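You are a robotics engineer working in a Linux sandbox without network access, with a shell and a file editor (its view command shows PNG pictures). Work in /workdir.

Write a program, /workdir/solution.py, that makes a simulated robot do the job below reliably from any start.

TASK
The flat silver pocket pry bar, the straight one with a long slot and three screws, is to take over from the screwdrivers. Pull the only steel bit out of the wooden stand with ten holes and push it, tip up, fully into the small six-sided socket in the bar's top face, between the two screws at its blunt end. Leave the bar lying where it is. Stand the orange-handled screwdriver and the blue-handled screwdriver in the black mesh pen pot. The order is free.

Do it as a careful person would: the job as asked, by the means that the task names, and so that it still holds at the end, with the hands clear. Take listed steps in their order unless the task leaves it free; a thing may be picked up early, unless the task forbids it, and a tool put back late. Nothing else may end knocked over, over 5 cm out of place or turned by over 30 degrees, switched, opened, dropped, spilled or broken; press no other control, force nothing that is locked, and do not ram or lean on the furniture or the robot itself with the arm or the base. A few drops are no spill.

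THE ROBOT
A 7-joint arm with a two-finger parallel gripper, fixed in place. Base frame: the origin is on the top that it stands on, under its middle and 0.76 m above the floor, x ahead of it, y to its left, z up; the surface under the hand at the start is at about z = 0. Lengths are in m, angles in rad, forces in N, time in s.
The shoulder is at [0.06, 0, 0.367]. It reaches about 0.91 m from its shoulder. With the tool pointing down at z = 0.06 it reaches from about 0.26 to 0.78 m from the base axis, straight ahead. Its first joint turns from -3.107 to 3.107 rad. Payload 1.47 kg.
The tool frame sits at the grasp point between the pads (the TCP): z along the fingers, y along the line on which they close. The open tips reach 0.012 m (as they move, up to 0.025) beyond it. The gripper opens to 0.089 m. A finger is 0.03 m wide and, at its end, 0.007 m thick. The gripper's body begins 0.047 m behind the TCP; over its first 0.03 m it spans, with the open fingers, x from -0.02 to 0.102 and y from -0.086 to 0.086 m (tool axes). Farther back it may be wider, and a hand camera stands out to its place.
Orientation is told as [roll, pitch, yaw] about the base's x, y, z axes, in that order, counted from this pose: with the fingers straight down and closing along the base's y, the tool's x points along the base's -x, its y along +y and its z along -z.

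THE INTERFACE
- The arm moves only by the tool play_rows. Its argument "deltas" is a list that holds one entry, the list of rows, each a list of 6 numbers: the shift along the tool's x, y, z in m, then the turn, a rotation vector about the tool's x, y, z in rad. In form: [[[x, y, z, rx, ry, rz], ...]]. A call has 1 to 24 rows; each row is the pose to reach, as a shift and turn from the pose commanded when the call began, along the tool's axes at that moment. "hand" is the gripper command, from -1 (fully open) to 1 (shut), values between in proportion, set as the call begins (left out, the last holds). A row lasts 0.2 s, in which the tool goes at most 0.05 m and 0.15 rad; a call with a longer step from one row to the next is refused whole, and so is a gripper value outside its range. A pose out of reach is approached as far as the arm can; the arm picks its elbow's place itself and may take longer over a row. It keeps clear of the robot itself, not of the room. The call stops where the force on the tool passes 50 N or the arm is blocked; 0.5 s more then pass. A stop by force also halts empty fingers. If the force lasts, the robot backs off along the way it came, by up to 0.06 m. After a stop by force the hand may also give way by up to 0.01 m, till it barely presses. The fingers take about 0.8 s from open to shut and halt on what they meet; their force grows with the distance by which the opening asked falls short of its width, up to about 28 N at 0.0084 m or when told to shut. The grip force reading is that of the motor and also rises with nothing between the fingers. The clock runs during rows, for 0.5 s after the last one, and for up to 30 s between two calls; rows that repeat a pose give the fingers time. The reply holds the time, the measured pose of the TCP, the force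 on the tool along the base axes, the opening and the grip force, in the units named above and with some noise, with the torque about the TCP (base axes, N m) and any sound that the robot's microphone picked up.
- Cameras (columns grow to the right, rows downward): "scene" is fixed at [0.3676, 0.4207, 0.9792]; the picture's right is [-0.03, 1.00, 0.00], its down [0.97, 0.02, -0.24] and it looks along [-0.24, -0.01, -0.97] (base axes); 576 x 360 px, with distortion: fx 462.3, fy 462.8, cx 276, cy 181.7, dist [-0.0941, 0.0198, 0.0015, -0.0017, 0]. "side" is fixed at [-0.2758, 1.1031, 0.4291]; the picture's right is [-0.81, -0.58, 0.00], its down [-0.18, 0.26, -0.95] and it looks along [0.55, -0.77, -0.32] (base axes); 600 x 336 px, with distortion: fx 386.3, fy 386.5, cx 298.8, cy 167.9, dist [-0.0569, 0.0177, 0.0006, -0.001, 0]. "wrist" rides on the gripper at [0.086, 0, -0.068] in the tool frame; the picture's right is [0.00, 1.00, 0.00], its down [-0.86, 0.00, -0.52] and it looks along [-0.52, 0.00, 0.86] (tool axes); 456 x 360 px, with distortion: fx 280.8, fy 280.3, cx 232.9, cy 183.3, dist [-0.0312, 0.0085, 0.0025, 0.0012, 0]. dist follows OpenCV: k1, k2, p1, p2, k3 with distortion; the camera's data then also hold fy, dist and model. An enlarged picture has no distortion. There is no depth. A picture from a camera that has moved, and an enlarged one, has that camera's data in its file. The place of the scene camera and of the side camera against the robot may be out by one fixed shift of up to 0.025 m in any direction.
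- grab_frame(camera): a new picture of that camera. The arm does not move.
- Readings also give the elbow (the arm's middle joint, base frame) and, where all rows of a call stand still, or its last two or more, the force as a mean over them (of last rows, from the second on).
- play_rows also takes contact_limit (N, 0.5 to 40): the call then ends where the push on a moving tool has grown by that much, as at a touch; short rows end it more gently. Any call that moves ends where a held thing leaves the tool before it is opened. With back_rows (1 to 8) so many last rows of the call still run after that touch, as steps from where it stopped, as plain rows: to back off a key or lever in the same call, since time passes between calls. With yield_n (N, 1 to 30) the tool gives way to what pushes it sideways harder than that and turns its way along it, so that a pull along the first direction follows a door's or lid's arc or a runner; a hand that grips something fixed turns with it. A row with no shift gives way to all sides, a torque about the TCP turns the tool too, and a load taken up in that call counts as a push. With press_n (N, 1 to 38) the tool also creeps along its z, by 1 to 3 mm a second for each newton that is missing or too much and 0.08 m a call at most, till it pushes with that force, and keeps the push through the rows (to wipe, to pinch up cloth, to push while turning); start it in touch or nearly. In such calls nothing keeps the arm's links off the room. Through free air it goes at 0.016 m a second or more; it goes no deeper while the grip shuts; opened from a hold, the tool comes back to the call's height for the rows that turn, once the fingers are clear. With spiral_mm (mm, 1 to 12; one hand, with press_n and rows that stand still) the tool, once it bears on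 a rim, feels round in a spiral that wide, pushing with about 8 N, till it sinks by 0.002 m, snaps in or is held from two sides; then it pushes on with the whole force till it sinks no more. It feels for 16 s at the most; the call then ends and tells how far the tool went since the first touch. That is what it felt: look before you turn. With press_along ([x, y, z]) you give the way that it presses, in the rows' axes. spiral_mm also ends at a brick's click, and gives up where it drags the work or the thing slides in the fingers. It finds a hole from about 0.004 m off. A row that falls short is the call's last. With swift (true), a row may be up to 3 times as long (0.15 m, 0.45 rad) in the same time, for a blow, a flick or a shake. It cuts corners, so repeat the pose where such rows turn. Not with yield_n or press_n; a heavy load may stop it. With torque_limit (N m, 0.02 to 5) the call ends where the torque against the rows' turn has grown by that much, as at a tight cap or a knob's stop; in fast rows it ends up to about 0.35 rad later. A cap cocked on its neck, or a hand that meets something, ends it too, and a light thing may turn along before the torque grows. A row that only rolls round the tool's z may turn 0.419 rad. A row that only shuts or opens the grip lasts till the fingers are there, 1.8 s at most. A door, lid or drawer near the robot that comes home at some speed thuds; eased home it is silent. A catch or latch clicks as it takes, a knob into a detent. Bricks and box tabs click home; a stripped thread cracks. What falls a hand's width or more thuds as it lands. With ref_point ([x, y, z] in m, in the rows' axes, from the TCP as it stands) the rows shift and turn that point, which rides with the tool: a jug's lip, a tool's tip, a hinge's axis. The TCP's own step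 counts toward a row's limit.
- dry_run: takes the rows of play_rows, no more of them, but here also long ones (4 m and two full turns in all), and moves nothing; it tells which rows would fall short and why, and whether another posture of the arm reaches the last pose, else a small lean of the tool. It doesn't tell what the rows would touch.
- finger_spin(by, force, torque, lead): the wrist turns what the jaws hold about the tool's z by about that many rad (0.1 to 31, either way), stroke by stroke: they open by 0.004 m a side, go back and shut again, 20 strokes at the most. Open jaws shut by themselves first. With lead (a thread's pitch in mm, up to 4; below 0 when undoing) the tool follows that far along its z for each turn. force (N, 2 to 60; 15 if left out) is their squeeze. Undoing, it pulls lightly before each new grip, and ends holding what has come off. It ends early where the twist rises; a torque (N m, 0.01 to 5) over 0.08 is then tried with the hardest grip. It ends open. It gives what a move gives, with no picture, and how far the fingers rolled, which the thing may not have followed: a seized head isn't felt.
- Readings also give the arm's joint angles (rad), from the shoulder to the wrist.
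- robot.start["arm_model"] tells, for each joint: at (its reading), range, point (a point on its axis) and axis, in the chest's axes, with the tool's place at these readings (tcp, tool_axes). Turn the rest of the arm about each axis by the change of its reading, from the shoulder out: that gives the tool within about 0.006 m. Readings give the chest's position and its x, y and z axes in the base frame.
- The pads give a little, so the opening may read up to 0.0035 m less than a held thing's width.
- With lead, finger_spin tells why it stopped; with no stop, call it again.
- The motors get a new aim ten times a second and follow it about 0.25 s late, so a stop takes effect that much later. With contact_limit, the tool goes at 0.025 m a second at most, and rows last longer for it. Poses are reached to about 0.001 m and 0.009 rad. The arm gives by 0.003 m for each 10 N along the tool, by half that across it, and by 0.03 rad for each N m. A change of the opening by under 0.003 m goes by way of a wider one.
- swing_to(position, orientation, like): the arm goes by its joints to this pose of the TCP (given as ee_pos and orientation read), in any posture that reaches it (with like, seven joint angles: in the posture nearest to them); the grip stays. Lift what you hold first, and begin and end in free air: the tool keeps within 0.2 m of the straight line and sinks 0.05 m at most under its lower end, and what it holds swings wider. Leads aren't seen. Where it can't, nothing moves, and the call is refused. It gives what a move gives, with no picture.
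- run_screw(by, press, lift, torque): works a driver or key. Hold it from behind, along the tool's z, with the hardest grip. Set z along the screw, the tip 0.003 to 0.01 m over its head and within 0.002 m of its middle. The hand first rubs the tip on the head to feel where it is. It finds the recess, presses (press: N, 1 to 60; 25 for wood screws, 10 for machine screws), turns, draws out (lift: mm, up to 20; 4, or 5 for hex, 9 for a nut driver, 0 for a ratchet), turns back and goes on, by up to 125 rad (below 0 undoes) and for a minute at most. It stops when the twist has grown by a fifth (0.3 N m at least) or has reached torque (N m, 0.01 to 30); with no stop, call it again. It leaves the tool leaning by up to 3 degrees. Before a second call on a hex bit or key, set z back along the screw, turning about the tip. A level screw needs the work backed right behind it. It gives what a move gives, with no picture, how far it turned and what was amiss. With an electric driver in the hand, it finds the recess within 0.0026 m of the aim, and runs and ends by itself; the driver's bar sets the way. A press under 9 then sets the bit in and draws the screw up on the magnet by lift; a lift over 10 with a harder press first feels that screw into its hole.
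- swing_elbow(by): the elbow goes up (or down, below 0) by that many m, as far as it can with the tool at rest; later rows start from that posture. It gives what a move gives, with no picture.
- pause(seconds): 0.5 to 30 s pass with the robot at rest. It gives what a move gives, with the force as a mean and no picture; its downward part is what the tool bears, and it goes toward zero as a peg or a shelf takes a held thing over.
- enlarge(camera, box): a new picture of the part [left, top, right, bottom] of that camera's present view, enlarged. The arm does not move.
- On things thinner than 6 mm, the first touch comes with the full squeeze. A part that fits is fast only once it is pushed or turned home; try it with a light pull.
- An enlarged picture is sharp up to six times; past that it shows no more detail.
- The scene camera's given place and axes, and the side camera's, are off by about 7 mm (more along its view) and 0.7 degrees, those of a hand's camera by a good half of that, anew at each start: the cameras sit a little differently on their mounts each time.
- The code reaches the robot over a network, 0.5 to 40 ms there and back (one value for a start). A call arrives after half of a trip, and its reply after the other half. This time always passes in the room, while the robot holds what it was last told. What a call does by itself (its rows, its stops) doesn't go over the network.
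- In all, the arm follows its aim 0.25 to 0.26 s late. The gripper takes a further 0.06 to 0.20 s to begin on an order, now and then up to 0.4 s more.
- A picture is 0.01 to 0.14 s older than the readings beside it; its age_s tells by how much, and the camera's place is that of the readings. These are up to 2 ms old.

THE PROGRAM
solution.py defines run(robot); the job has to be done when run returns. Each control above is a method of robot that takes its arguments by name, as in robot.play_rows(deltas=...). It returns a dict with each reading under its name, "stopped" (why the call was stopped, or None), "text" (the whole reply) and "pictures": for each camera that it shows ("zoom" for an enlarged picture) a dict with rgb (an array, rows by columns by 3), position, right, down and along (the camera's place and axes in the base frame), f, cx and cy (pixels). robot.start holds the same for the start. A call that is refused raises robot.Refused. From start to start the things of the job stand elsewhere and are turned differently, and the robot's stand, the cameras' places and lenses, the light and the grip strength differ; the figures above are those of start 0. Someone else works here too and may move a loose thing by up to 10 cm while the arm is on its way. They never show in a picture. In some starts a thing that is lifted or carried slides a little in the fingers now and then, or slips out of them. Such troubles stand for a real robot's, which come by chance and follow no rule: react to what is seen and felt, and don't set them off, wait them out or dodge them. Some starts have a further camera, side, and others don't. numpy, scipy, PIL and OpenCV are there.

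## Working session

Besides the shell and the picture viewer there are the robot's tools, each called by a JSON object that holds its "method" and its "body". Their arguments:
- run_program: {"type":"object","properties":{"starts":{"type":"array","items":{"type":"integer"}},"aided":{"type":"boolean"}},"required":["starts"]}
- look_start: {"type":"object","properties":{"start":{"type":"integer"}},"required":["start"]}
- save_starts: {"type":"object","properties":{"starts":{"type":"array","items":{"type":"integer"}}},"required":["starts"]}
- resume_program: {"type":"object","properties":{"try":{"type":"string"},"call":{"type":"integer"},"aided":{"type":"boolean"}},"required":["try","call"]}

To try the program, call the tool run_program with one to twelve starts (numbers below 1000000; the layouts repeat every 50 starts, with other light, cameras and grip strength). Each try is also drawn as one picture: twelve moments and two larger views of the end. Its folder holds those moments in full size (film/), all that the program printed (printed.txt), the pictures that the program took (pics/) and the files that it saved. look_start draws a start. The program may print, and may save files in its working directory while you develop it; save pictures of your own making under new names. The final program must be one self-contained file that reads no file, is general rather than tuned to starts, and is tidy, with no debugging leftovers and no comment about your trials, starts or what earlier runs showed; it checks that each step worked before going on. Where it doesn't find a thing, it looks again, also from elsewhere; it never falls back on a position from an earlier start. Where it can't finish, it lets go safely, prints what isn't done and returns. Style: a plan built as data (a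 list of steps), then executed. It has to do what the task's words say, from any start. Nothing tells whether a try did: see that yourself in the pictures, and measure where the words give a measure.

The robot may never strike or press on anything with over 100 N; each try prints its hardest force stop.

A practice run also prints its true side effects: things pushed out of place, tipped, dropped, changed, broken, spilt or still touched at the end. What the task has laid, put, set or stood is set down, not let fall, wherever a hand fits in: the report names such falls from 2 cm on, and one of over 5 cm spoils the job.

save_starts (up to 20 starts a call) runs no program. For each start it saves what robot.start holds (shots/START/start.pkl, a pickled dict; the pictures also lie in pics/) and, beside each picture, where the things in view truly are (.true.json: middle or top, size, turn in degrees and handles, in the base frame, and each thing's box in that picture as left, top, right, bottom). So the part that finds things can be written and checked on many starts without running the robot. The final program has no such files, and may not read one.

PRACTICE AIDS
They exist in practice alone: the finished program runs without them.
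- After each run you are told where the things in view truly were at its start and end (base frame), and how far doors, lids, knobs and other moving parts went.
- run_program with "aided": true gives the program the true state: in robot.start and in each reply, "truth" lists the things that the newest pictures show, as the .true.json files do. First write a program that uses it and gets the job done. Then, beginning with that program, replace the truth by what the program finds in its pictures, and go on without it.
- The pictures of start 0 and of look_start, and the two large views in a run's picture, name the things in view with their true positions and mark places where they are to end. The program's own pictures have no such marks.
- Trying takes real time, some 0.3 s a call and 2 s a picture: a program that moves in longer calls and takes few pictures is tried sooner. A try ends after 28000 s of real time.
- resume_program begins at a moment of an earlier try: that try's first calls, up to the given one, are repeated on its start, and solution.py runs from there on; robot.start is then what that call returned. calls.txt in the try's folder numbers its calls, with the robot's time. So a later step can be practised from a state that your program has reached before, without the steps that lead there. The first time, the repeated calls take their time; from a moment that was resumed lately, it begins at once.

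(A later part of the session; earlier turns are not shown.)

```bash
cd /workdir; cat src/30_vision.py
```

```text
def project(K, camera, points):
    local = carry(np.linalg.inv(camera), points) @ K.T
    return local[..., :2] / np.maximum(local[..., 2:], 1e-6)


class View:
    """A picture with its camera's pose (x right, y down, z along the view), as given and as corrected."""

    def __init__(self, picture, correction=np.eye(4)):
        self.rgb = picture["rgb"].astype(np.float32)
        self.size = np.array(self.rgb.shape[1::-1])
        self.given = pose(picture["position"], np.c_[picture["right"], picture["down"], picture["along"]])
        self.camera = self.given @ correction
        self.K = np.array([[picture["f"], 0, picture["cx"]], [0, picture["f"], picture["cy"]], [0, 0, 1]])

    def flatten(self, plane, half, pitch):
        """The picture laid onto a frame's x-y plane, `half` cells to each side, and which cells it covers."""
        local = np.linalg.inv(self.camera) @ plane
        cells = np.array([[pitch, 0, -half * pitch], [0, pitch, -half * pitch], [0, 0, 1]])
        H, size = self.K @ local[:3, [0, 1, 3]] @ cells, (2 * half + 1,) * 2
        shrink = pitch * self.K[0, 0] / np.linalg.norm(local[:3, 3])
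        rgb = cv2.GaussianBlur(self.rgb, (0, 0), 0.4 * shrink) if shrink > 1.2 else self.rgb
        flags = cv2.WARP_INVERSE_MAP | cv2.INTER_LINEAR
        covered = cv2.warpPerspective(np.ones(rgb.shape[:2], np.float32), H, size, flags=flags)
        return cv2.warpPerspective(rgb, H, size, flags=flags, borderMode=cv2.BORDER_REPLICATE), covered

    def stands_out(self, colour, points, radius):
        """How much more of a colour there is within a radius of each point than farther out."""
        size = self.K[0, 0] * radius / np.linalg.norm(points - self.camera[:3, 3], axis=-1).mean()
        share = colour(self.rgb).astype(np.float32)
        cells = np.clip(project(self.K, self.camera, points), 0, self.size - 1).astype(int)
        return (blur(share, 0.5 * size) - blur(share, 3 * size))[cells[..., 1], cells[..., 0]]

    def cover(self, *bodies):
        """Where in the picture the convex bodies are that sets of points span."""
        mask = np.zeros(self.rgb.shape[:2], np.uint8)
        for points in bodies:
            corners = np.clip(project(self.K, self.camera, points), -5000, 5000)
            cv2.fillConvexPoly(mask, cv2.convexHull(np.rint(corners).astype(np.int32)), 1)
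        return mask > 0

    def specks(self, where, count):
        """Points on the lines of sight through the most marked small light spots in a part of the picture."""
        level, disc = blur(np.sqrt(self.rgb[..., 2]), 1), cv2.getStructuringElement(cv2.MORPH_ELLIPSE, (17, 17))
        around = cv2.dilate(cv2.erode(np.where(where, level, level.max()), disc) * where, disc)
        peaks, points = blur((level - around) * where, 3), []
        while len(points) < count and peaks.max() > 0.9:
            pixel = cv2.minMaxLoc(peaks)[3]
            log('speck %.2f' % peaks.max(), pixel)  # dev
            points.append(carry(self.camera, np.linalg.solve(self.K, [*pixel, 1])))
            cv2.circle(peaks, pixel, 26, 0, -1)
        return points


def blur(image, sigma):
    return cv2.GaussianBlur(image, (0, 0), sigma)


def edge_field(rgb):
    """Edge directions as (cos, sin) of twice their angle: about 1 long on a clean edge of either polarity."""
    level = blur(np.sqrt(rgb + 6) / 4.5, 0.8)
    gx, gy = cv2.Sobel(level, cv2.CV_32F, 1, 0) / 8, cv2.Sobel(level, cv2.CV_32F, 0, 1) / 8
    energy = (gx * gx + gy * gy).mean(2)
    field = np.dstack([(gx * gx - gy * gy).mean(2), 2 * (gx * gy).mean(2)])
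    return field / (0.5 * energy + 1.3 * blur(energy, 2.5) + 0.012 ** 2)[..., None]


def tint(hue, spread, saturation):
    def share(rgb):
        h, s, v = cv2.split(cv2.cvtColor(blur(rgb, 0.8) / 255, cv2.COLOR_RGB2HSV))
        return (np.clip(2 - np.abs(wrap(h - hue, 360)) / spread, 0, 1) * np.clip((s - saturation) / 0.15, 0, 1)
                * np.clip(v / 0.06 - 0.5, 0, 1))
    return share


def light(rgb):
    level = rgb.min(2)
    return np.tanh((level - blur(level, 12)) / 40)


def steel(rgb):
    """How grey the picture is, as against wood."""
    return 6 * np.minimum(rgb[..., 2] / (rgb[..., 0] + 20), 0.9)


def circle(radius, x=0.0, y=0.0, corners=32):
    return ring(radius, 0, corners)[:, :2] + (x, y)


def box(left, right, half_width):
    return np.array([(left, -half_width), (right, -half_width), (right, half_width), (left, half_width)])


def stroke(points):
    """An open line, as a polygon that goes there and back."""
    return np.vstack([points, points[-2:0:-1]])


def mirrored(profile):
    return np.vstack([profile, profile[::-1] * [1, -1]])


class Shape:
    """A thing seen from above, as marks (height, colour or None for an outline, polygons) that all have to show."""

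    def __init__(self, period, *marks):
        self.period, self.marks = period, marks
        self.reach = max(np.linalg.norm(polygon, axis=1).max() for mark in marks for polygon in mark[2])

    def extent(self, T, margin=0.0):
        """Points that span the shape, with a margin, at a pose."""
        points = np.vstack([np.c_[p, np.full(len(p), z)] for z, _, polygons in self.marks for p in polygons])
        return (carry(T, points) + ring(margin, 0, 4)[:, None]).reshape(-1, 3)

    def stencil(self, mark, yaw, half, pitch):
        _, colour, polygons = mark
        polygons = [polygon @ turn(UP, yaw)[:2, :2].T / pitch + half for polygon in polygons]
        image = np.zeros((2 * half + 1, 2 * half + 1, 1 if colour else 2), np.float32)
        if colour:
            inside = cv2.fillPoly(image[..., 0], [np.rint(p * 16).astype(np.int32) for p in polygons], 1, shift=4)
            around = cv2.dilate(inside, np.ones((7, 7))) - cv2.dilate(inside, np.ones((3, 3)))
            return (inside / inside.sum() - around / around.sum())[..., None]
        starts = np.vstack(polygons)
        sides = np.vstack([np.roll(polygon, -1, 0) for polygon in polygons]) - starts
        lengths = np.linalg.norm(sides, axis=1)
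        side = np.repeat(np.arange(len(sides)), np.ceil(lengths).astype(int))
        counts = np.bincount(side)[side]
        points = starts[side] + sides[side] * ((np.arange(len(side)) - np.searchsorted(side, side) + 0.5) / counts)[:, None]
        values = -heading(2 * bearing(sides))[side, :2] * (lengths[side] / counts / lengths.sum())[:, None]
        cells, rest = points.astype(int), points % 1
        for step in product((0, 1), repeat=2):
            share = np.abs(1 - np.array(step) - rest).prod(1, keepdims=True)
            np.add.at(image, (cells[:, 1] + step[1], cells[:, 0] + step[0]), values * share)
        return image

    def scores(self, view, plane, span, pitch, yaws, pool=1):
        """The fit at each yaw and each cell within `span` cells of the plane's origin; a cell is `pool` pitches wide."""
        half = int(self.reach / pitch / pool) + 5
        total = np.ones((len(yaws), 2 * span + 1, 2 * span + 1), np.float32)
        for mark in self.marks:
            rgb, covered = view.flatten(shifted(plane, mark[0] * plane[:3, 2]), (span + half) * pool, pitch)
            layer = (np.atleast_3d((mark[1] or edge_field)(rgb)) * covered[..., None]).astype(np.float32)
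            layer = np.atleast_3d(blur(layer, 0.4 * pool)[::pool, ::pool] if pool > 1 else layer).copy()
            for i, yaw in enumerate(yaws):
                total[i] *= np.maximum(cv2.matchTemplate(layer, self.stencil(mark, yaw, half, pitch * pool), cv2.TM_CCORR), 0.02)
        return total ** (1 / len(self.marks))

    def search(self, view, plane, radius, pitch, swing=np.pi, count=1):
        """The best fits near a pose and in its plane, as (score, pose)."""
        pool = 2 if radius > 25 * pitch else 1
        cell = pool * pitch
        step, span = 2 * cell / self.reach, int(radius / cell) + 1
        if swing >= self.period / 2:
            yaws = np.linspace(0, self.period, int(self.period / step) + 1, endpoint=False)
        else:
            yaws = np.arange(-np.ceil(swing / step), np.ceil(swing / step) + 1) * step
        total = self.scores(view, plane, span, pitch, yaws, pool)
        best, fits = total.max(0), []
        for _ in range(count):
            row, column = np.unravel_index(best.argmax(), best.shape)
            guess = pose([(column - span) * cell, (row - span) * cell, 0], turn(UP, yaws[total[:, row, column].argmax()]))
            fits.append(self.polish(view, plane @ guess, pitch, pool + 1))
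            cv2.circle(best, (int(column), int(row)), int(0.6 * self.reach / cell), -1, -1)
        return sorted(fits, key=lambda fit: -fit[0])

    def polish(self, view, plane, pitch, span):
        step = pitch / self.reach
        total = self.scores(view, plane, span, pitch, np.arange(-span, span + 1) * step if self.period else np.zeros(1))
        top = np.array(np.unravel_index(total.argmax(), total.shape))
        place = top - (np.array(total.shape) - 1) / 2
        for axis, ahead in enumerate(np.eye(3, dtype=int)):
            if 0 < top[axis] < total.shape[axis] - 1:
                a, b, c = (total[tuple(top + k * ahead)] for k in (-1, 0, 1))
                place[axis] += (a - c) / (2 * (a - 2 * b + c) - 1e-9)
        return float(total.max()), plane @ pose([place[2] * pitch, place[1] * pitch, 0], turn(UP, place[0] * step))


COLOURS = {"orange": tint(12, 9, 0.45), "blue": tint(212, 28, 0.2)}
HANDLES = {name: Shape(2 * np.pi, (0, None, [mirrored(DRIVER_PROFILE[:7])]), (0, colour, [mirrored(DRIVER_PROFILE[:4])]))
           for name, colour in COLOURS.items()}
SHAFT = Shape(2 * np.pi, (0, None, [box(0.006, DRIVER_TIP, 0.003)]))
RIM = Shape(0, (0, None, [circle(POT_RADIUS)]))
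BAR_OUTLINE = np.array([(-63, 9), (-63, -9), (30, -9), (78, -9), (78, -2.5), (67.3, -2.5), (67.3, 2.5), (78, 2.5), (78, 9),
                        (47.3, 9), (48.8, 5.8), (47, 3.3), (43, 1.6), (32, 9)]) / 1000
BAR_SCREWS = [circle(0.0041, -0.049), circle(0.0041, 0.0365, -0.001), circle(0.0041, 0.0616)]
BAR_SLOT = box(-0.037, 0.024, 0.004)
HEXAGON = circle(SOCKET_MOUTH / np.sqrt(3), corners=6)[:, ::-1]
SHAPES = {
    "stand": Shape(np.pi, (0, None, [box(-0.064, 0.064, 0.028)]), (0, None, [circle(0.0041, x, y) for x, y, _ in STAND_HOLES])),
    "bar": Shape(2 * np.pi, (0, None, [BAR_OUTLINE]), (0, light, [box(-0.063, 0.007, 0.009)]),
                 (0, light, [box(0.007, 0.078, 0.009)]),
                 (0, None, [box(x, x, 0.008) for x in (-0.078, -0.063, 0.078)]),
                 (0, None, BAR_SCREWS + [HEXAGON + SOCKET[:2], BAR_SLOT])),
    "pot": Shape(0, *RIM.marks, (POT_FLOOR - POT_HEIGHT, None, [circle(POT_RADIUS - 0.001)])),
    **{name: Shape(2 * np.pi, *handle.marks, *SHAFT.marks) for name, handle in HANDLES.items()},
}
BIT_OUTLINE = np.array([(-1.5, 3), (2, 2.9), (7.5, 1.6), (12.5, 1.6)]) / 1000      # one side of its taper and tip
BIT_FLAT = box(-0.0125, -0.0015, 0.00183)
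BIT_EDGES = [(BIT_RADIUS, BIT_FLAT[2:]), (0, BIT_OUTLINE[1:3]), (0, BIT_OUTLINE[2:])]
LYING_BIT = Shape(2 * np.pi, *[(z, None, [edge * [1, side]]) for z, edge in BIT_EDGES for side in (1, -1)],
                  (0, None, [BIT_FLAT[2:] * [1, side] for side in (1.94, -1.94)]),
                  (BIT_RADIUS, None, [box(-0.0125, -0.0125, 0.0018)]), (0.0012, None, [box(0.0125, 0.0125, 0.0012)]))
BIT_ON_WOOD = Shape(2 * np.pi, *LYING_BIT.marks, (BIT_RADIUS, steel, [BIT_FLAT]), (0.001, steel, [mirrored(BIT_OUTLINE)]),
                    (0.0005, steel, [box(0.0055, 0.0125, 0.0016)]))
UPRIGHT_BIT = Shape(0, *[(z, None, [circle(radius)]) for z, radius in ((0, 0.0034), (0.011, 0.0034), (BIT_LENGTH, 0.0016))])
BAR_DETAILS = Shape(2 * np.pi, *[(0, None, [polygon]) for polygon in [*BAR_SCREWS, BAR_SLOT, stroke(BAR_OUTLINE[3:9]), stroke(BAR_OUTLINE[9:])]])
HOLE = Shape(0, (0, None, [circle(0.0041)]))
STAR = Shape(np.pi / 3, (0, None, [circle(1, corners=24) * np.tile([0.00172, 0.00145, 0.00125, 0.00145], 6)[:, None]]))
FOOT = Shape(0, (0, None, [stroke(0.0034 * heading(np.linspace(-0.9, 0.9, 9))[:, :2])]))
MOUTH = Shape(np.pi / 3, (0, None, [HEXAGON]))
BLUNT_END = Shape(2 * np.pi, (0, None, [screw - SOCKET[:2] for screw in BAR_SCREWS[1:]]),
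                  (0, None, [stroke(BAR_OUTLINE[2:]) - SOCKET[:2]]))
LEVELS = {"stand": STAND_TOP, "bar": BAR_TOP, "pot": POT_HEIGHT, "orange": DRIVER_AXIS, "blue": DRIVER_AXIS}
```

```bash
cd /workdir; cat src/40_eyes.py
```

```text
SURE = {"stand": 0.45, "bar": 0.43, "pot": 0.33, "orange": 0.42, "blue": 0.36}
TOPS = {"stand": (0.064, 0.028), "bar": (0.078, 0.009)}     # half sizes of the tops on which the bit may come to lie


class Eyes:
    """Takes pictures, and keeps the places of the things and the wrist camera's calibration up to date."""

    def __init__(self, arm, planner):
        self.arm, self.planner, self.things = arm, planner, planner.things
        self.lenses = {name: View(picture) for name, picture in arm.robot.start["pictures"].items()}
        self.mount = np.linalg.inv(arm.pose) @ self.lenses["wrist"].given
        self.corrections = {name: np.eye(4) for name in self.lenses}

    def shoot(self, points=None, camera="wrist"):
        """A new picture, enlarged round the given points."""
        lens, correction = self.lenses[camera], self.corrections[camera]
        half = middle = lens.size / 2
        if points is not None:
            uv = project(lens.K, (self.arm.pose @ self.mount if camera == "wrist" else lens.given) @ correction, points)
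            half = half * np.clip((np.ptp(uv, axis=0) / lens.size).max(), 1 / 6, 1)
            middle = np.clip((uv.min(0) + uv.max(0)) / 2, half, lens.size - half)
        window = np.rint(np.r_[middle - half, middle + half]).astype(int).tolist()
        return View(self.arm.robot.enlarge(camera=camera, box=window)["pictures"]["zoom"], correction)

    def in_sight(self, points, tool):
        """The share of the points that the wrist camera sees past the hand and its load, from a tool pose."""
        lens, camera = self.lenses["wrist"], self.mount @ self.corrections["wrist"]
        points = carry(np.linalg.inv(tool), points)
        inside = np.all(np.abs(project(lens.K, camera, points) / lens.size - 0.5) < 0.5, 1)
        hand = np.vstack([*hand_balls(self.arm.opening), self.planner.load])
        towards = hand[:, :3] - camera[:3, 3]
        along = unit(points - camera[:3, 3]) @ towards.T
        hidden = (along > 0.04) & ((towards ** 2).sum(1) - along ** 2 < (hand[:, 3] + 0.003) ** 2)
        return np.mean(inside & ~hidden.any(1))

    def look_at(self, point, distance=0.3, slant=0.0, yaw=None, aside=0.0, extent=None):
        """Point the wrist camera at a place; if possible at this slant from the vertical and tool yaw, with all of `extent` in sight."""
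        paths, costs = [], []
        for angle, lean, far in product(np.arange(18) * np.pi / 9, (-0.12, 0.2, 0.54, 0.8), (1.0, 1.25, 1.5)):
            T = upright(np.zeros(3), angle) @ pose(np.zeros(3), turn([0, 1, 0], 0.54 - lean))
            T = shifted(T, point - carry(T @ self.mount, unit(np.array([aside, -0.12, 1.0])) * distance * far))
            paths.append([T])
            costs.append(abs(lean - 0.12 - slant) + (far - 1) + (0 if yaw is None else abs(wrap(angle - yaw)))
                         + (0 if extent is None else 5 * (1 - self.in_sight(extent, T))))
        self.planner.go(paths, costs, self.arm.opening, "look at a thing", margin=0.02, comfort=0.04, floor=None)
        self.arm.rest()

    def confirm(self, name, guess, camera="wrist"):
        """Check a guess in an enlargement; notes the thing's pose if it is there."""
        view = self.shoot(SHAPES[name].extent(guess, 0.022), camera)
        score, fit = SHAPES[name].search(view, guess, 0.018, 0.001, 0.08)[0]
        if name == "bar" and score > 0.3:       # its outline alone does not tell its ends apart
            fits = [BAR_DETAILS.search(view, fit @ level([0, 0], 0, yaw), 0.018, 0.0006, 0.03)[0] for yaw in (0, np.pi)]
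            detail, fit = max(fits, key=lambda fit: fit[0])
            score = np.sqrt(score * detail)
        if score > SURE[name]:
            self.things[name] = fit
        return score > SURE[name]

    def spot(self, name, view, centre, radius, camera="wrist", count=2):
        """Search a wide picture for a thing, nearer places first."""
        fits = SHAPES[name].search(view, level(centre, LEVELS[name]), radius, 0.002, count=count)
        fits.sort(key=lambda fit: 0.3 * np.linalg.norm(fit[1][:2, 3] - centre[:2]) - fit[0])
        return any(score > 0.5 * SURE[name] and self.confirm(name, guess, camera) for score, guess in fits)

    def middle(self):
        """The middle of the work: among the things found, else where the scene camera looks."""
        if len(self.things) > 1:
            return np.mean([T[:3, 3] for T in self.things.values()], 0) * [1, 1, 0]
        camera = self.lenses["scene"].given
        return onto_level(camera[:3, 3], camera[:3, 3] + camera[:3, 2], 0.0)

    def survey(self, names):
        """Find things anywhere: with the scene camera, then with both cameras from several places of the arm."""
        missing = list(names)
        for offset in [None, np.zeros(3), *ring(0.16, 0, 4)]:
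            if offset is not None:
                try:
                    self.look_at(self.middle() + offset, 0.45)
                except Snag:
                    continue
            for camera in ("scene",) if offset is None else ("wrist", "scene"):
                view = self.shoot(camera=camera)
                missing = [name for name in missing if not self.spot(name, view, self.middle(), 0.44, camera, 5)]
                if not missing:
                    return
        raise Snag("not found: %s" % ", ".join(missing))

    def refresh(self, wanted):
        """Update all the things that the wrist camera has in view; tells whether the wanted one is among them."""
        view, seen = self.shoot(), set()
        for name, T in list(self.things.items()):
            if name == wanted or name in SHAPES and self.in_sight(SHAPES[name].extent(T), self.arm.pose) > 0.9:
                score, fit = SHAPES[name].search(view, T, 0.04, 0.0015, 0.1)[0]
                if score > SURE[name] and name != wanted:
                    self.things[name] = fit
                elif score > 0.7 * SURE[name] and self.confirm(name, fit) or self.spot(name, view, T[:3, 3], 0.14):
                    seen.add(name)
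        return wanted in seen

    def inspect(self, name, **how):
        """Get a thing's exact pose from close by, wherever it has gone."""
        for _ in range(3):
            if name in self.things:
                before = self.things[name]
                self.look_at(before[:3, 3], extent=SHAPES[name].extent(before, 0.008), **how)
                if not self.refresh(name):
                    how = dict(how, slant=0.4, yaw=bearing(-self.arm.pose[:3, 0]) + 2)
                elif self.in_sight(SHAPES[name].extent(self.things[name]), self.arm.pose) > 0.85:
                    return self.things[name]
                else:
                    continue
            self.survey([name])
        raise Snag("the %s is not to be seen clearly" % name)

    def holes(self):
        """An enlargement of the stand, with the score and the place of each of its holes."""
        view = self.shoot(SHAPES["stand"].extent(self.things["stand"], 0.012))
        score, stand = SHAPES["stand"].search(view, self.things["stand"], 0.016, 0.0012, 0.06)[0]
        if score < 0.8 * SURE["stand"]:
            raise Snag("the stand is not where it was")
        self.things["stand"] = stand
        fits = [HOLE.search(view, level(hole, STAND_TOP), 0.003, 0.0003)[0] for hole in carry(stand, STAND_HOLES)]
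        return view, np.array([fit[0] for fit in fits]), np.array([fit[1][:3, 3] for fit in fits])

    def align(self, tools, cameras):
        """Split the camera's offsets from the tool's readings into a part that turns with the hand and one that does not."""
        terms = np.vstack([np.c_[T[:3, :3], np.eye(3)[:, :2]] for T in tools])
        parts = np.linalg.lstsq(terms, (cameras - tools)[:, :3, 3].ravel(), rcond=None)[0]
        self.mount[:3, 3] = parts[:3]
        self.arm.bias[:2] += parts[3:]
        self.arm.note(self.arm.reply)

    def gauge(self):
        """Correct the wrist camera's place along its line of sight, by the size at which it shows the stand."""
        shape, guess = SHAPES["stand"], self.things["stand"]
        self.look_at(guess[:3, 3], extent=shape.extent(guess, 0.02))
        _, guess = shape.search(self.shoot(), guess, 0.12, 0.002, 0.1)[0]
        view, best = self.shoot(shape.extent(guess, 0.022)), SURE["stand"]
        for ahead in np.arange(-6, 7) * 0.004:
            correction = pose(ahead * UP, np.eye(3))
            view.camera = view.given @ correction
            score, _ = shape.search(view, guess, 0.01, 0.0012, 0.04)[0]
            if score > best:
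                best, self.corrections["wrist"] = score, correction
        log('RES gauge %.2f' % best, mm(self.corrections['wrist'][:3, 3]))  # dev

    def calibrate(self):
        """Correct the wrist camera's pose so that the stand's holes lie in the same places from every side."""
        rough = dict(self.things)
        self.gauge()
        centre = self.inspect("stand")[:3, 3]
        shift = centre - rough["stand"][:3, 3]
        if np.linalg.norm(shift) < 0.04:
            self.things.update({name: shifted(T, shift) for name, T in rough.items() if self.things[name] is T})
        sights, tools, yaw = [self.holes()], [self.arm.pose], bearing(-self.arm.pose[:3, 0])
        for side, distance, aside in ((-1, 0.22, -0.35), (0, 0.165, 0.0), (1, 0.22, 0.35), (0.5, 0.22, 0.0), (-0.5, 0.22, 0.0)):
            with suppress(Snag):
                if len(sights) < 4:
                    self.look_at(centre, distance, 0.42, yaw + 2.1 * side, aside)
                    sights.append(self.holes())
                    tools.append(self.arm.pose)
        given = np.array([view.given for view, _, _ in sights])
        self.align(np.array(tools), given)
        rays = np.array([carry(np.linalg.inv(view.camera), places) for view, _, places in sights])
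        clear = np.array([scores > 0.75 * np.median(scores) for _, scores, _ in sights])[..., None]

        def correction(x):
            return pose(x[:3], Rotation.from_rotvec(x[3:]).as_matrix())

        def misfit(x):
            cameras = given @ correction(x)
            places = onto_level(cameras[:, None, :3, 3], carry(cameras, rays), STAND_TOP)
            mean = (places * clear).sum(0) / np.maximum(clear.sum(0), 1)
            return np.r_[(places - mean)[clear[..., 0], :2].ravel() / 0.00015, (x - start) / [0.004, 0.004, 0.004, 0.007, 0.007, 0.007]]

        start = np.r_[self.corrections["wrist"][:3, 3], 0, 0, 0]
        fit = least_squares(misfit, start, loss="soft_l1", x_scale=0.004)
        log('RES calibration', mm(fit.x), len(sights), clear.sum(), np.percentile(np.abs(fit.fun), 80).round(1))  # dev
        if clear.sum() < 24 or np.percentile(np.abs(fit.fun), 80) > 3:
            raise Snag("the views of the stand do not agree")
        self.corrections["wrist"] = correction(fit.x)
        self.holes()

    def star(self, tip, radius=0.003):
        """Look closely for an upright bit's star-shaped tip; gives its score and pose."""
        self.arm.rest()
        view = self.shoot(tip + ring(0.015, 0, 4))
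        return STAR.search(view, level(tip, tip[2]), radius, 0.00012)[0]

    def shows(self, shape, place, least, within=0.006):
        """Whether a new picture shows a shape where it is expected."""
        self.arm.rest()
        score, fit = shape.search(self.shoot(shape.extent(place, 2 * within)), place, within, 0.0007, 0.04)[0]
        return score > least and np.linalg.norm(fit[:3, 3] - place[:3, 3]) < within

    def socket(self, view):
        """The exact pose of the socket's mouth, if the view shows it; also updates the bar's."""
        score, end = BLUNT_END.search(view, self.things["bar"] @ pose(SOCKET, np.eye(3)), 0.007, 0.00025, 0.08)[0]
        if score < 0.25:
            return None
        score, mouth = MOUTH.search(view, end, 0.0006, 0.00012, 0.0)[0]
        socket = pose((mouth if score > 0.4 else end)[:3, 3], end[:3, :3])
        self.things["bar"] = socket @ pose(-SOCKET, np.eye(3))
        return socket

    def in_pot(self, name):
        """Whether a screwdriver stands in the pot, as seen from two sides; notes its pose if so."""
        pot = self.inspect("pot")
        options = product(np.arange(36) * np.pi / 18, (0.15, 0.3, 0.45, 0.6), (0, -0.5, 0.5), (0.028, 0.018))
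        drivers = np.array([leaning_driver(pot, side, lean, skew, neck=neck) for side, lean, skew, neck in options])
        handles = carry(drivers, np.outer(np.linspace(-0.078, -0.022, 8), [1, 0, 0]))
        yaw, scores = bearing(-self.arm.pose[:3, 0]), []
        for side in (-1, 1):
            self.look_at(pot[:3, 3] + 0.03 * UP, 0.26, 0.42, yaw + side * 1.2)
            scores.append(self.shoot(handles.reshape(-1, 3)).stands_out(COLOURS[name], handles, 0.012).mean(1))
        best = np.sum(scores, 0).argmax()
        log('in pot', name, np.round(np.array(scores)[:, best], 2), mm(drivers[best][:3, 3]), np.round(drivers[best][:3, 0], 2), _T.get(_NAMES[name]))  # dev
        if min(score[best] for score in scores) < 0.15:
            return False
        self.things[name + " in pot"] = drivers[best]
        return True

    def under(self, point):
        """The thing whose top is under a point, if it is not the table."""
        return next((name for name, half in TOPS.items()
                     if np.all(np.abs(carry(np.linalg.inv(self.things[name]), point)[:2]) < half)), None)

    def ground(self, origin, through, height):
        """Where a line of sight comes to a height over the stand, the bar or the table, and over which of them."""
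        for name in TOPS:
            point = onto_level(origin, through, LEVELS[name] + height)
            if self.under(point) == name:
                return point, name
        return onto_level(origin, through, height), None

    def loose_bit(self, place):
        """What is most like the bit in an enlargement round a place: its score, whether it lies or stands, and its pose."""
        view = self.shoot(place + ring(0.029, 0, 4))
        (axis, support), (foot, _) = (self.ground(view.camera[:3, 3], place, height) for height in (BIT_RADIUS, 0.0))
        shape, pitch = (BIT_ON_WOOD, 0.00025) if support == "stand" else (LYING_BIT, 0.0004)
        finds = []
        for _, rough in shape.search(view, level(axis, axis[2]), 0.018, 0.0005, count=2):
            in_slot = np.all(np.abs(carry(np.linalg.inv(self.things["bar"]), rough[:3, 3])[:2] - BAR_SLOT.mean(0)) < np.ptp(BAR_SLOT, axis=0) / 2)
            if self.under(rough[:3, 3]) == support and not in_slot and not finds:       # the slot holds the bar's own bits
                finds = [(*shape.search(view, rough @ level([0, 0], 0, yaw), 0.003, pitch, 0.08)[0], "lying bit") for yaw in (0, np.pi)]
        for _, rough in UPRIGHT_BIT.search(view, level(foot, foot[2]), 0.018, 0.0003, count=3):
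            score, tip = STAR.search(view, shifted(rough, BIT_LENGTH * UP), 0.0015, 0.00012)[0]
            finds.append((score, shifted(tip, -BIT_LENGTH * UP), "upright bit"))
        best = max(finds, key=lambda find: find[0]); t = _T.get('size fifteen star bit', {})  # dev
        log('RES loose %.2f' % best[0], best[2], mm(ends_of(best[2], best[1]).mean(0)), '%.0f' % np.degrees(bearing(best[1][:3, 0])), 'true', t.get('centre'), t.get('yaw'), t.get('foot_top_z'))  # dev
        return max(finds, key=lambda find: find[0])

    def sight_bit(self, name, guess):
        """Look closely for the loose bit from up to four sides; notes its pose once two views agree on it."""
        place, earlier = ends_of(name, guess).mean(0), []
        for side in np.array([0.5, -0.5, 0, 1]) * np.pi:
            self.look_at(place, 0.17, 0.25, bearing(guess[:3, 0]) + side, extent=place + ring(0.015, 0, 6))
            (score, fit, name), eye = self.loose_bit(place), carry(self.arm.pose, self.mount[:3, 3])
            for other_score, other, other_name, other_eye in earlier:
                apart = np.linalg.norm(ends_of(name, fit) - ends_of(other_name, other), axis=1).max()
                if score + other_score > 0.9 and apart < 0.004 and np.linalg.norm(eye - other_eye) > 0.025:
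                    middle = np.average([fit[:3, 3], other[:3, 3]], 0, [score ** 3, other_score ** 3])
                    self.things[name] = pose(middle, (fit if score > other_score else other)[:3, :3])
                    return True
            earlier.append((score, fit, name, eye))
            if len(earlier) > 1 and max(find[0] for find in earlier) < 0.36:
                break
        return False

    def specks(self, centre):
        """Places round a centre where a new picture shows something small and light on the bare table."""
        view, parts = self.shoot(), []
        for name, T in self.things.items():
            shapes = [HANDLES[name], SHAFT] if name in HANDLES else [SHAPES[name]] if name in SHAPES else []
            parts += [np.vstack([top, top * [1, 1, 0]]) for top in (shape.extent(T, 0.003) for shape in shapes)]
        table = view.cover(centre + ring(0.16, 0, 16)) & ~view.cover(*parts)
        places = [onto_level(view.camera[:3, 3], point, BIT_RADIUS) for point in view.specks(table, 3)]
        return [place for place in places if self.planner.outside(place) < 0.18]

    def comb(self, near):
        """Search the table and the tops of the stand and the bar for the loose bit, nearer places first; notes its pose."""
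        grid = near * [1, 1, 0] + np.array([(x, y, 0) for x, y in product(np.arange(-3, 4) * 0.14, repeat=2)])
        stops = [(tile, []) for tile in [near * [1, 1, 0], *grid[self.planner.outside(grid) < 0.1]]]
        for name, spots in (("stand", STAND_HOLES), ("bar", np.outer(np.arange(-2, 3), [0.03, 0, 0]))):
            stops.append((self.things[name][:3, 3], list(carry(self.things[name], spots + BIT_RADIUS * UP))))
        stops.sort(key=lambda stop: np.linalg.norm(stop[0] - near) + 0.05 * bool(stop[1]))
        for i, (centre, places) in enumerate(stops):
            with suppress(Snag):
                self.look_at(centre, 0.2 if places else 0.25, 0.2, bearing(-self.arm.pose[:3, 0]) + (2.5 if i == 1 else 0))
                finds = sorted(map(self.loose_bit, places or self.specks(centre)), key=lambda find: -find[0])
                if any(score > 0.33 and self.sight_bit(name, T) for score, T, name in finds[:2]):
                    return True
        return False
```

```bash
cd /workdir; cat src/45_hand.py src/55_plan.py dev/wrap.py dev/short.py
```

```text
HOLDS = {       # the good grips on a lying thing first, then those that only serve to move it
    "lying bit": [Hold([LYING_BIT_GRIP], 0.002, LYING_BIT), Hold(BIT_GRIPS, 0.002), Hold(END_GRIPS, 0.0)],
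    **{name: [Hold(POT_GRIPS, 0.003, handle), Hold(HANDLE_GRIPS, 0.003), Hold(SHAFT_GRIPS, 0.003), Hold(SHAFT_GRIPS, 0.0)]
       for name, handle in HANDLES.items()},
}


class Hand:
    """Picks things up, keeps track of what is held, and puts it down again."""

    def __init__(self, arm, planner, eyes):
        self.arm, self.planner, self.eyes, self.things = arm, planner, eyes, planner.things
        self.held = None
        self.left_at = None     # where the last thing left the fingers

    def note(self, held):
        self.held = held
        self.planner.load = placed(held.pose, BULK[held.name]) if held else np.zeros((0, 4))

    def hold(self, name, grip):
        """Shut the fingers on a thing, and check the width between them."""
        self.arm.grip(0)
        if not grip.widths[0] < self.arm.opening < grip.widths[1]:
            raise Snag("the fingers did not get the %s" % name)
        inside = np.linalg.inv(self.arm.pose) @ self.things.pop(name)
        inside[1, 3] = np.linalg.inv(grip.pose)[1, 3]
        self.note(Held(name, inside, grip))

    def lost(self):
        return self.arm.opening < self.held.grip.widths[0]

    def check(self):
        if self.lost():
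            raise Snag("the %s slipped out of the fingers" % self.held.name)

    def release(self, name, place):
        """Let go of the held thing, which then goes by a name at a pose, and draw the fingers back."""
        self.arm.grip(self.held.grip.opening)
        self.things[name], self.left_at = place, place[:3, 3]
        self.note(None)
        self.arm.move(approach(self.arm.pose)[0], 0.008)

    def descend(self, target):
        """Go through what should be free air."""
        self.arm.touch(target, 0.008, 4.0)
        if np.linalg.norm(self.arm.offset(target)[:3]) > 0.003:
            raise Snag("the way is not free")

    def ways_to(self, name, hold):
        """The arguments for planning a grip on a thing; earlier grips are preferred."""
        paths = [approach(self.things[name] @ grip.pose) for grip in hold.grips]
        return dict(paths=paths, costs=np.linspace(0, 0.6, len(paths)), opening=hold.grips[0].opening,
                    without=(name, self.eyes.under(self.things[name][:3, 3]) if name == "lying bit" else None), margin=hold.margin)

    def fetch(self, name, sight):
        """Pick a lying thing up by a good grip; if it lies badly for that, first move it and `sight` it anew."""
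        good = HOLDS[name][0]
        hold = next((hold for hold in HOLDS[name] if self.planner.rank(**self.ways_to(name, hold))), good)
        if hold is not good:
            self.take(name, hold)
            self.put_down()
            sight(name)
        self.take(name, good)

    def take(self, name, hold):
        self.arm.grip(hold.grips[0].opening)
        grip = hold.grips[self.planner.go(what="the %s" % name, **self.ways_to(name, hold))]
        if hold.part and not self.eyes.shows(hold.part, self.things[name], 0.2):
            raise Snag("the %s is not where it was" % name)
        target = self.things[name] @ grip.pose
        if name == "lying bit":     # so thin that the finger tips have to feel for the ground
            self.descend(shifted(target, -0.003 * target[:3, 2]))
            self.arm.grip(grip.widths[1] + 0.003)
            self.arm.touch(shifted(self.arm.pose, -0.008 * UP), 0.0006)
            self.arm.rise(0.0005)
        else:
            self.descend(target)
        self.hold(name, grip)
        self.arm.rise(0.045, 0.005)
        self.check()

    def free_spots(self, name, height):
        """Poses in the work area at which a thing lies clear of the others, and their costs."""
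        here = carry(self.arm.pose, self.held.pose[:3, 3])
        grid = self.eyes.middle()[:2] + np.array(list(product(np.arange(-0.24, 0.25, 0.03), repeat=2)))
        spots = np.array([level(xy, height, yaw) for xy in grid[self.planner.outside(grid) < 0] for yaw in np.arange(12) * np.pi / 6])
        centres, others = carry(spots, BULK[name][:, :3]), self.planner.obstacles()
        gaps = np.min([(cdist(centres[:, i, :2], others[:, :2]) - others[:, 3]).min(1) - radius
                       for i, radius in enumerate(BULK[name][:, 3])], 0)
        gaps = np.minimum(gaps, 0.02 - self.planner.outside(centres).max(1))
        costs = 30 * np.maximum(0.04 - gaps, 0) + np.linalg.norm(spots[:, :3, 3] - here, axis=1)
        best = [i for i in np.argsort(costs)[:700] if gaps[i] > 0.01]
        return spots[best], costs[best]

    def set_down(self, places, costs, **limits):
        """Bring the held thing to the best of several poses, feeling for the ground; gives that pose."""
        paths = [[shifted(T @ np.linalg.inv(self.held.pose), height * UP) for height in (0.045, 0.02, 0)] for T in places]
        index = self.planner.go(paths, costs, self.held.grip.opening, "a place for the %s" % self.held.name, **limits)
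        self.check()
        self.descend(paths[index][1])
        self.arm.touch(shifted(paths[index][2], -0.025 * UP), 0.001)
        log('RES set down', self.held.name, mm(self.arm.pose[:3, 3] - paths[index][2][:3, 3]), self.arm.reply['wrist_force'], self.arm.reply['wrist_torque'])  # dev
        self.check()
        return places[index]

    def put_down(self):
        """Put the held thing on a free spot of the table, placed well for its next grip."""
        grip, height = RESTING[self.held.name]
        spots, costs = self.free_spots(self.held.name, height)
        self.planner.load = np.zeros((0, 4))
        handy = self.planner.rank([approach(spot @ grip.pose) for spot in spots], costs, grip.opening)
        self.note(self.held)
        self.release(self.held.name, self.set_down([spots[i] for _, i, _ in handy], [cost for cost, _, _ in handy]))

    def recover(self):
        """After a snag: get clear of the table, with nothing in the hand."""
        self.arm.rest()
        if self.held and not self.lost():
            load = placed(self.arm.pose, self.planner.load)
            height = POT_HEIGHT + 0.02 if self.held.name in COLOURS and self.arm.pose[2, 3] > 0.09 else 0.04
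            self.arm.rise(max(0.0, height - (load[:, 2] - load[:, 3]).min()), 0.008)
            with suppress(Snag):
                return self.put_down()
        if self.held and self.arm.opening > 0.001:      # it still hangs between the fingers, if only by a thin part
            self.arm.touch(shifted(self.arm.pose, -0.3 * UP), 0.003)
        if self.held:
            place = self.arm.pose @ self.held.pose
            self.left_at = place[:3, 3]
            if self.held.name in LEVELS:
                self.things[self.held.name] = level(self.left_at, DRIVER_AXIS, bearing(place[:3, 0]))
            self.note(None)
        if self.arm.pose[2, 3] < 0.2:
            self.arm.grip(min(self.arm.opening + 0.012, FULL_OPEN))
            self.arm.move(approach(self.arm.pose)[1], 0.008)
            self.arm.rise(0.05)


PLAN = [
    Step("find the things", [Job.find_things], Job.things_found, needed=True),
    Step("calibrate the wrist camera", [Job.calibrate], Job.camera_calibrated, needed=True),
    Step("seat the bit in the pry bar's socket", [Job.find_bit, Job.stand_bit_up, Job.take_bit, Job.insert_bit], Job.bit_seated),
    Step("stand the orange screwdriver in the pot", [Job.take_driver, Job.stand_driver], Job.driver_stands, ("orange",)),
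    Step("stand the blue screwdriver in the pot", [Job.take_driver, Job.stand_driver], Job.driver_stands, ("blue",)),
]
TRIES = 3       # of a step, before the other steps get their turn
ROUNDS = 4


def perform(job, step, actions):
    """Run actions of a step and give the last one's result; after a snag the hand is emptied and drawn clear."""
    snags = (Snag, job.arm.robot.Refused)
    try:
        return [action(job, *step.subject) for action in actions][-1]
    except snags as snag:
        print("%s: %s" % (step.title, snag))
        with suppress(*snags):
            job.hand.recover()
        return False


def attempt(job, step):
    """Do a step till its check holds; tells whether it does."""
    for _ in range(TRIES):
        perform(job, step, step.actions)
        if perform(job, step, [step.check]):
            return True
    return False


def run(robot):
    job = Job(robot)
    undone = PLAN
    for _ in range(ROUNDS):
        for step in undone:
            if not attempt(job, step) and step.needed:
                break
        undone = [step for step in PLAN if not perform(job, step, [step.check])]
        if not undone:
            break
    job.withdraw()
    for step in undone:
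        print("Not done: %s" % step.title)


# ---------------------------------------------------------------- development only
import pickle, time, functools
_T = {}; _N = [0]; _LOG = open('log.txt', 'w'); _t0 = time.time(); _VIEWS = []
_NAMES = {'stand': 'bit stand', 'bar': 'pocket pry bar', 'pot': 'pen pot', 'orange': 'cross screwdriver', 'blue': 'flat screwdriver'}
def log(*a):
    print('%4.0fs #%d' % (time.time() - _t0, _N[0]), *a, file=_LOG, flush=True)
def mm(v): return np.round(np.asarray(v) * 1000, 1).tolist()
def _truth(o):
    for t in o.get('truth') or []: _T[t['name']] = t
class Spy:
    def __init__(s, r): s.r = r; s.start = r.start; s.Refused = r.Refused; _truth(r.start)
    def __getattr__(s, k):
        def call(**kw):
            try: o = getattr(s.r, k)(**kw)
            except s.Refused as e: log('REFUSED', k, e); raise
            _truth(o)
            if k == 'enlarge': _N[0] += 1; s.last = o['pictures']['zoom']; s.truth = o.get('truth')
            elif k != 'dry_run':
                log('  ', k, {a: b for a, b in kw.items() if a in ('hand', 'contact_limit', 'press_n', 'spiral_mm')}, 't=%.1f' % o['clock'], mm(o['ee_pos']), 'w=%.1f' % (o['opening'] * 1000), 'F', o.get('mean force', o['wrist_force']), (o['stopped'] or '')[:90], *[l for l in o['text'].split('\n') if 'sound' in l or 'hear' in l])
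            return o
        return call
_shoot = Eyes.shoot
def shoot(self, points=None, camera='wrist'):
    v = _shoot(self, points, camera); r = self.arm.robot
    p = dict(r.last); cv2.imwrite('v%03d.png' % _N[0], p.pop('rgb')[..., ::-1])
    _VIEWS.append(dict(n=_N[0], pic=p, camera=camera, correction=self.corrections[camera].copy(), tool=self.arm.pose, things=dict(self.things), truth=r.truth, caller=__import__('sys')._getframe(1).f_code.co_name))
    pickle.dump(_VIEWS, open('views.pkl', 'wb')); v.n = _N[0]; v.name = camera
    return v
Eyes.shoot = shoot
_search = Shape.search
def search(self, view, plane, radius, pitch, swing=np.pi, count=1):
    fits = _search(self, view, plane, radius, pitch, swing, count)
    name = ([k for k, v in SHAPES.items() if v is self] + ['H' + k for k, v in HANDLES.items() if v is self] + [k for k, v in globals().items() if v is self])[0]
    if name not in ('HOLE', 'UPRIGHT_BIT') and radius != 0.001:
        t = _T.get(_NAMES.get(name))
        if name == 'UPRIGHT_BIT': t = _T.get('size fifteen star bit')
        if name in ('LYING_BIT', 'BIT_ON_WOOD'): t = _T.get('size fifteen star bit')
        log('S', name, getattr(view, 'name', ''), getattr(view, 'n', ''), 'r=%g p=%g' % (radius, pitch), *['| %.2f %s %.1f%s' % (s, mm(F[:3, 3]), np.degrees(bearing(F[:3, 0])), ' err %s' % mm(F[:2, 3] - t['centre'][:2]) if t else '') for s, F in fits[:3]])
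    return fits
Shape.search = search
_init = Snag.__init__
def snag(self, *a): _init(self, *a); log('SNAG', *a)
Snag.__init__ = snag
_run = run
def run(robot):
    try: _run(Spy(robot))
    finally: print('real %.0fs, %d pictures' % (time.time() - _t0, _N[0]))

ROUNDS = 2
TRIES = 3
```

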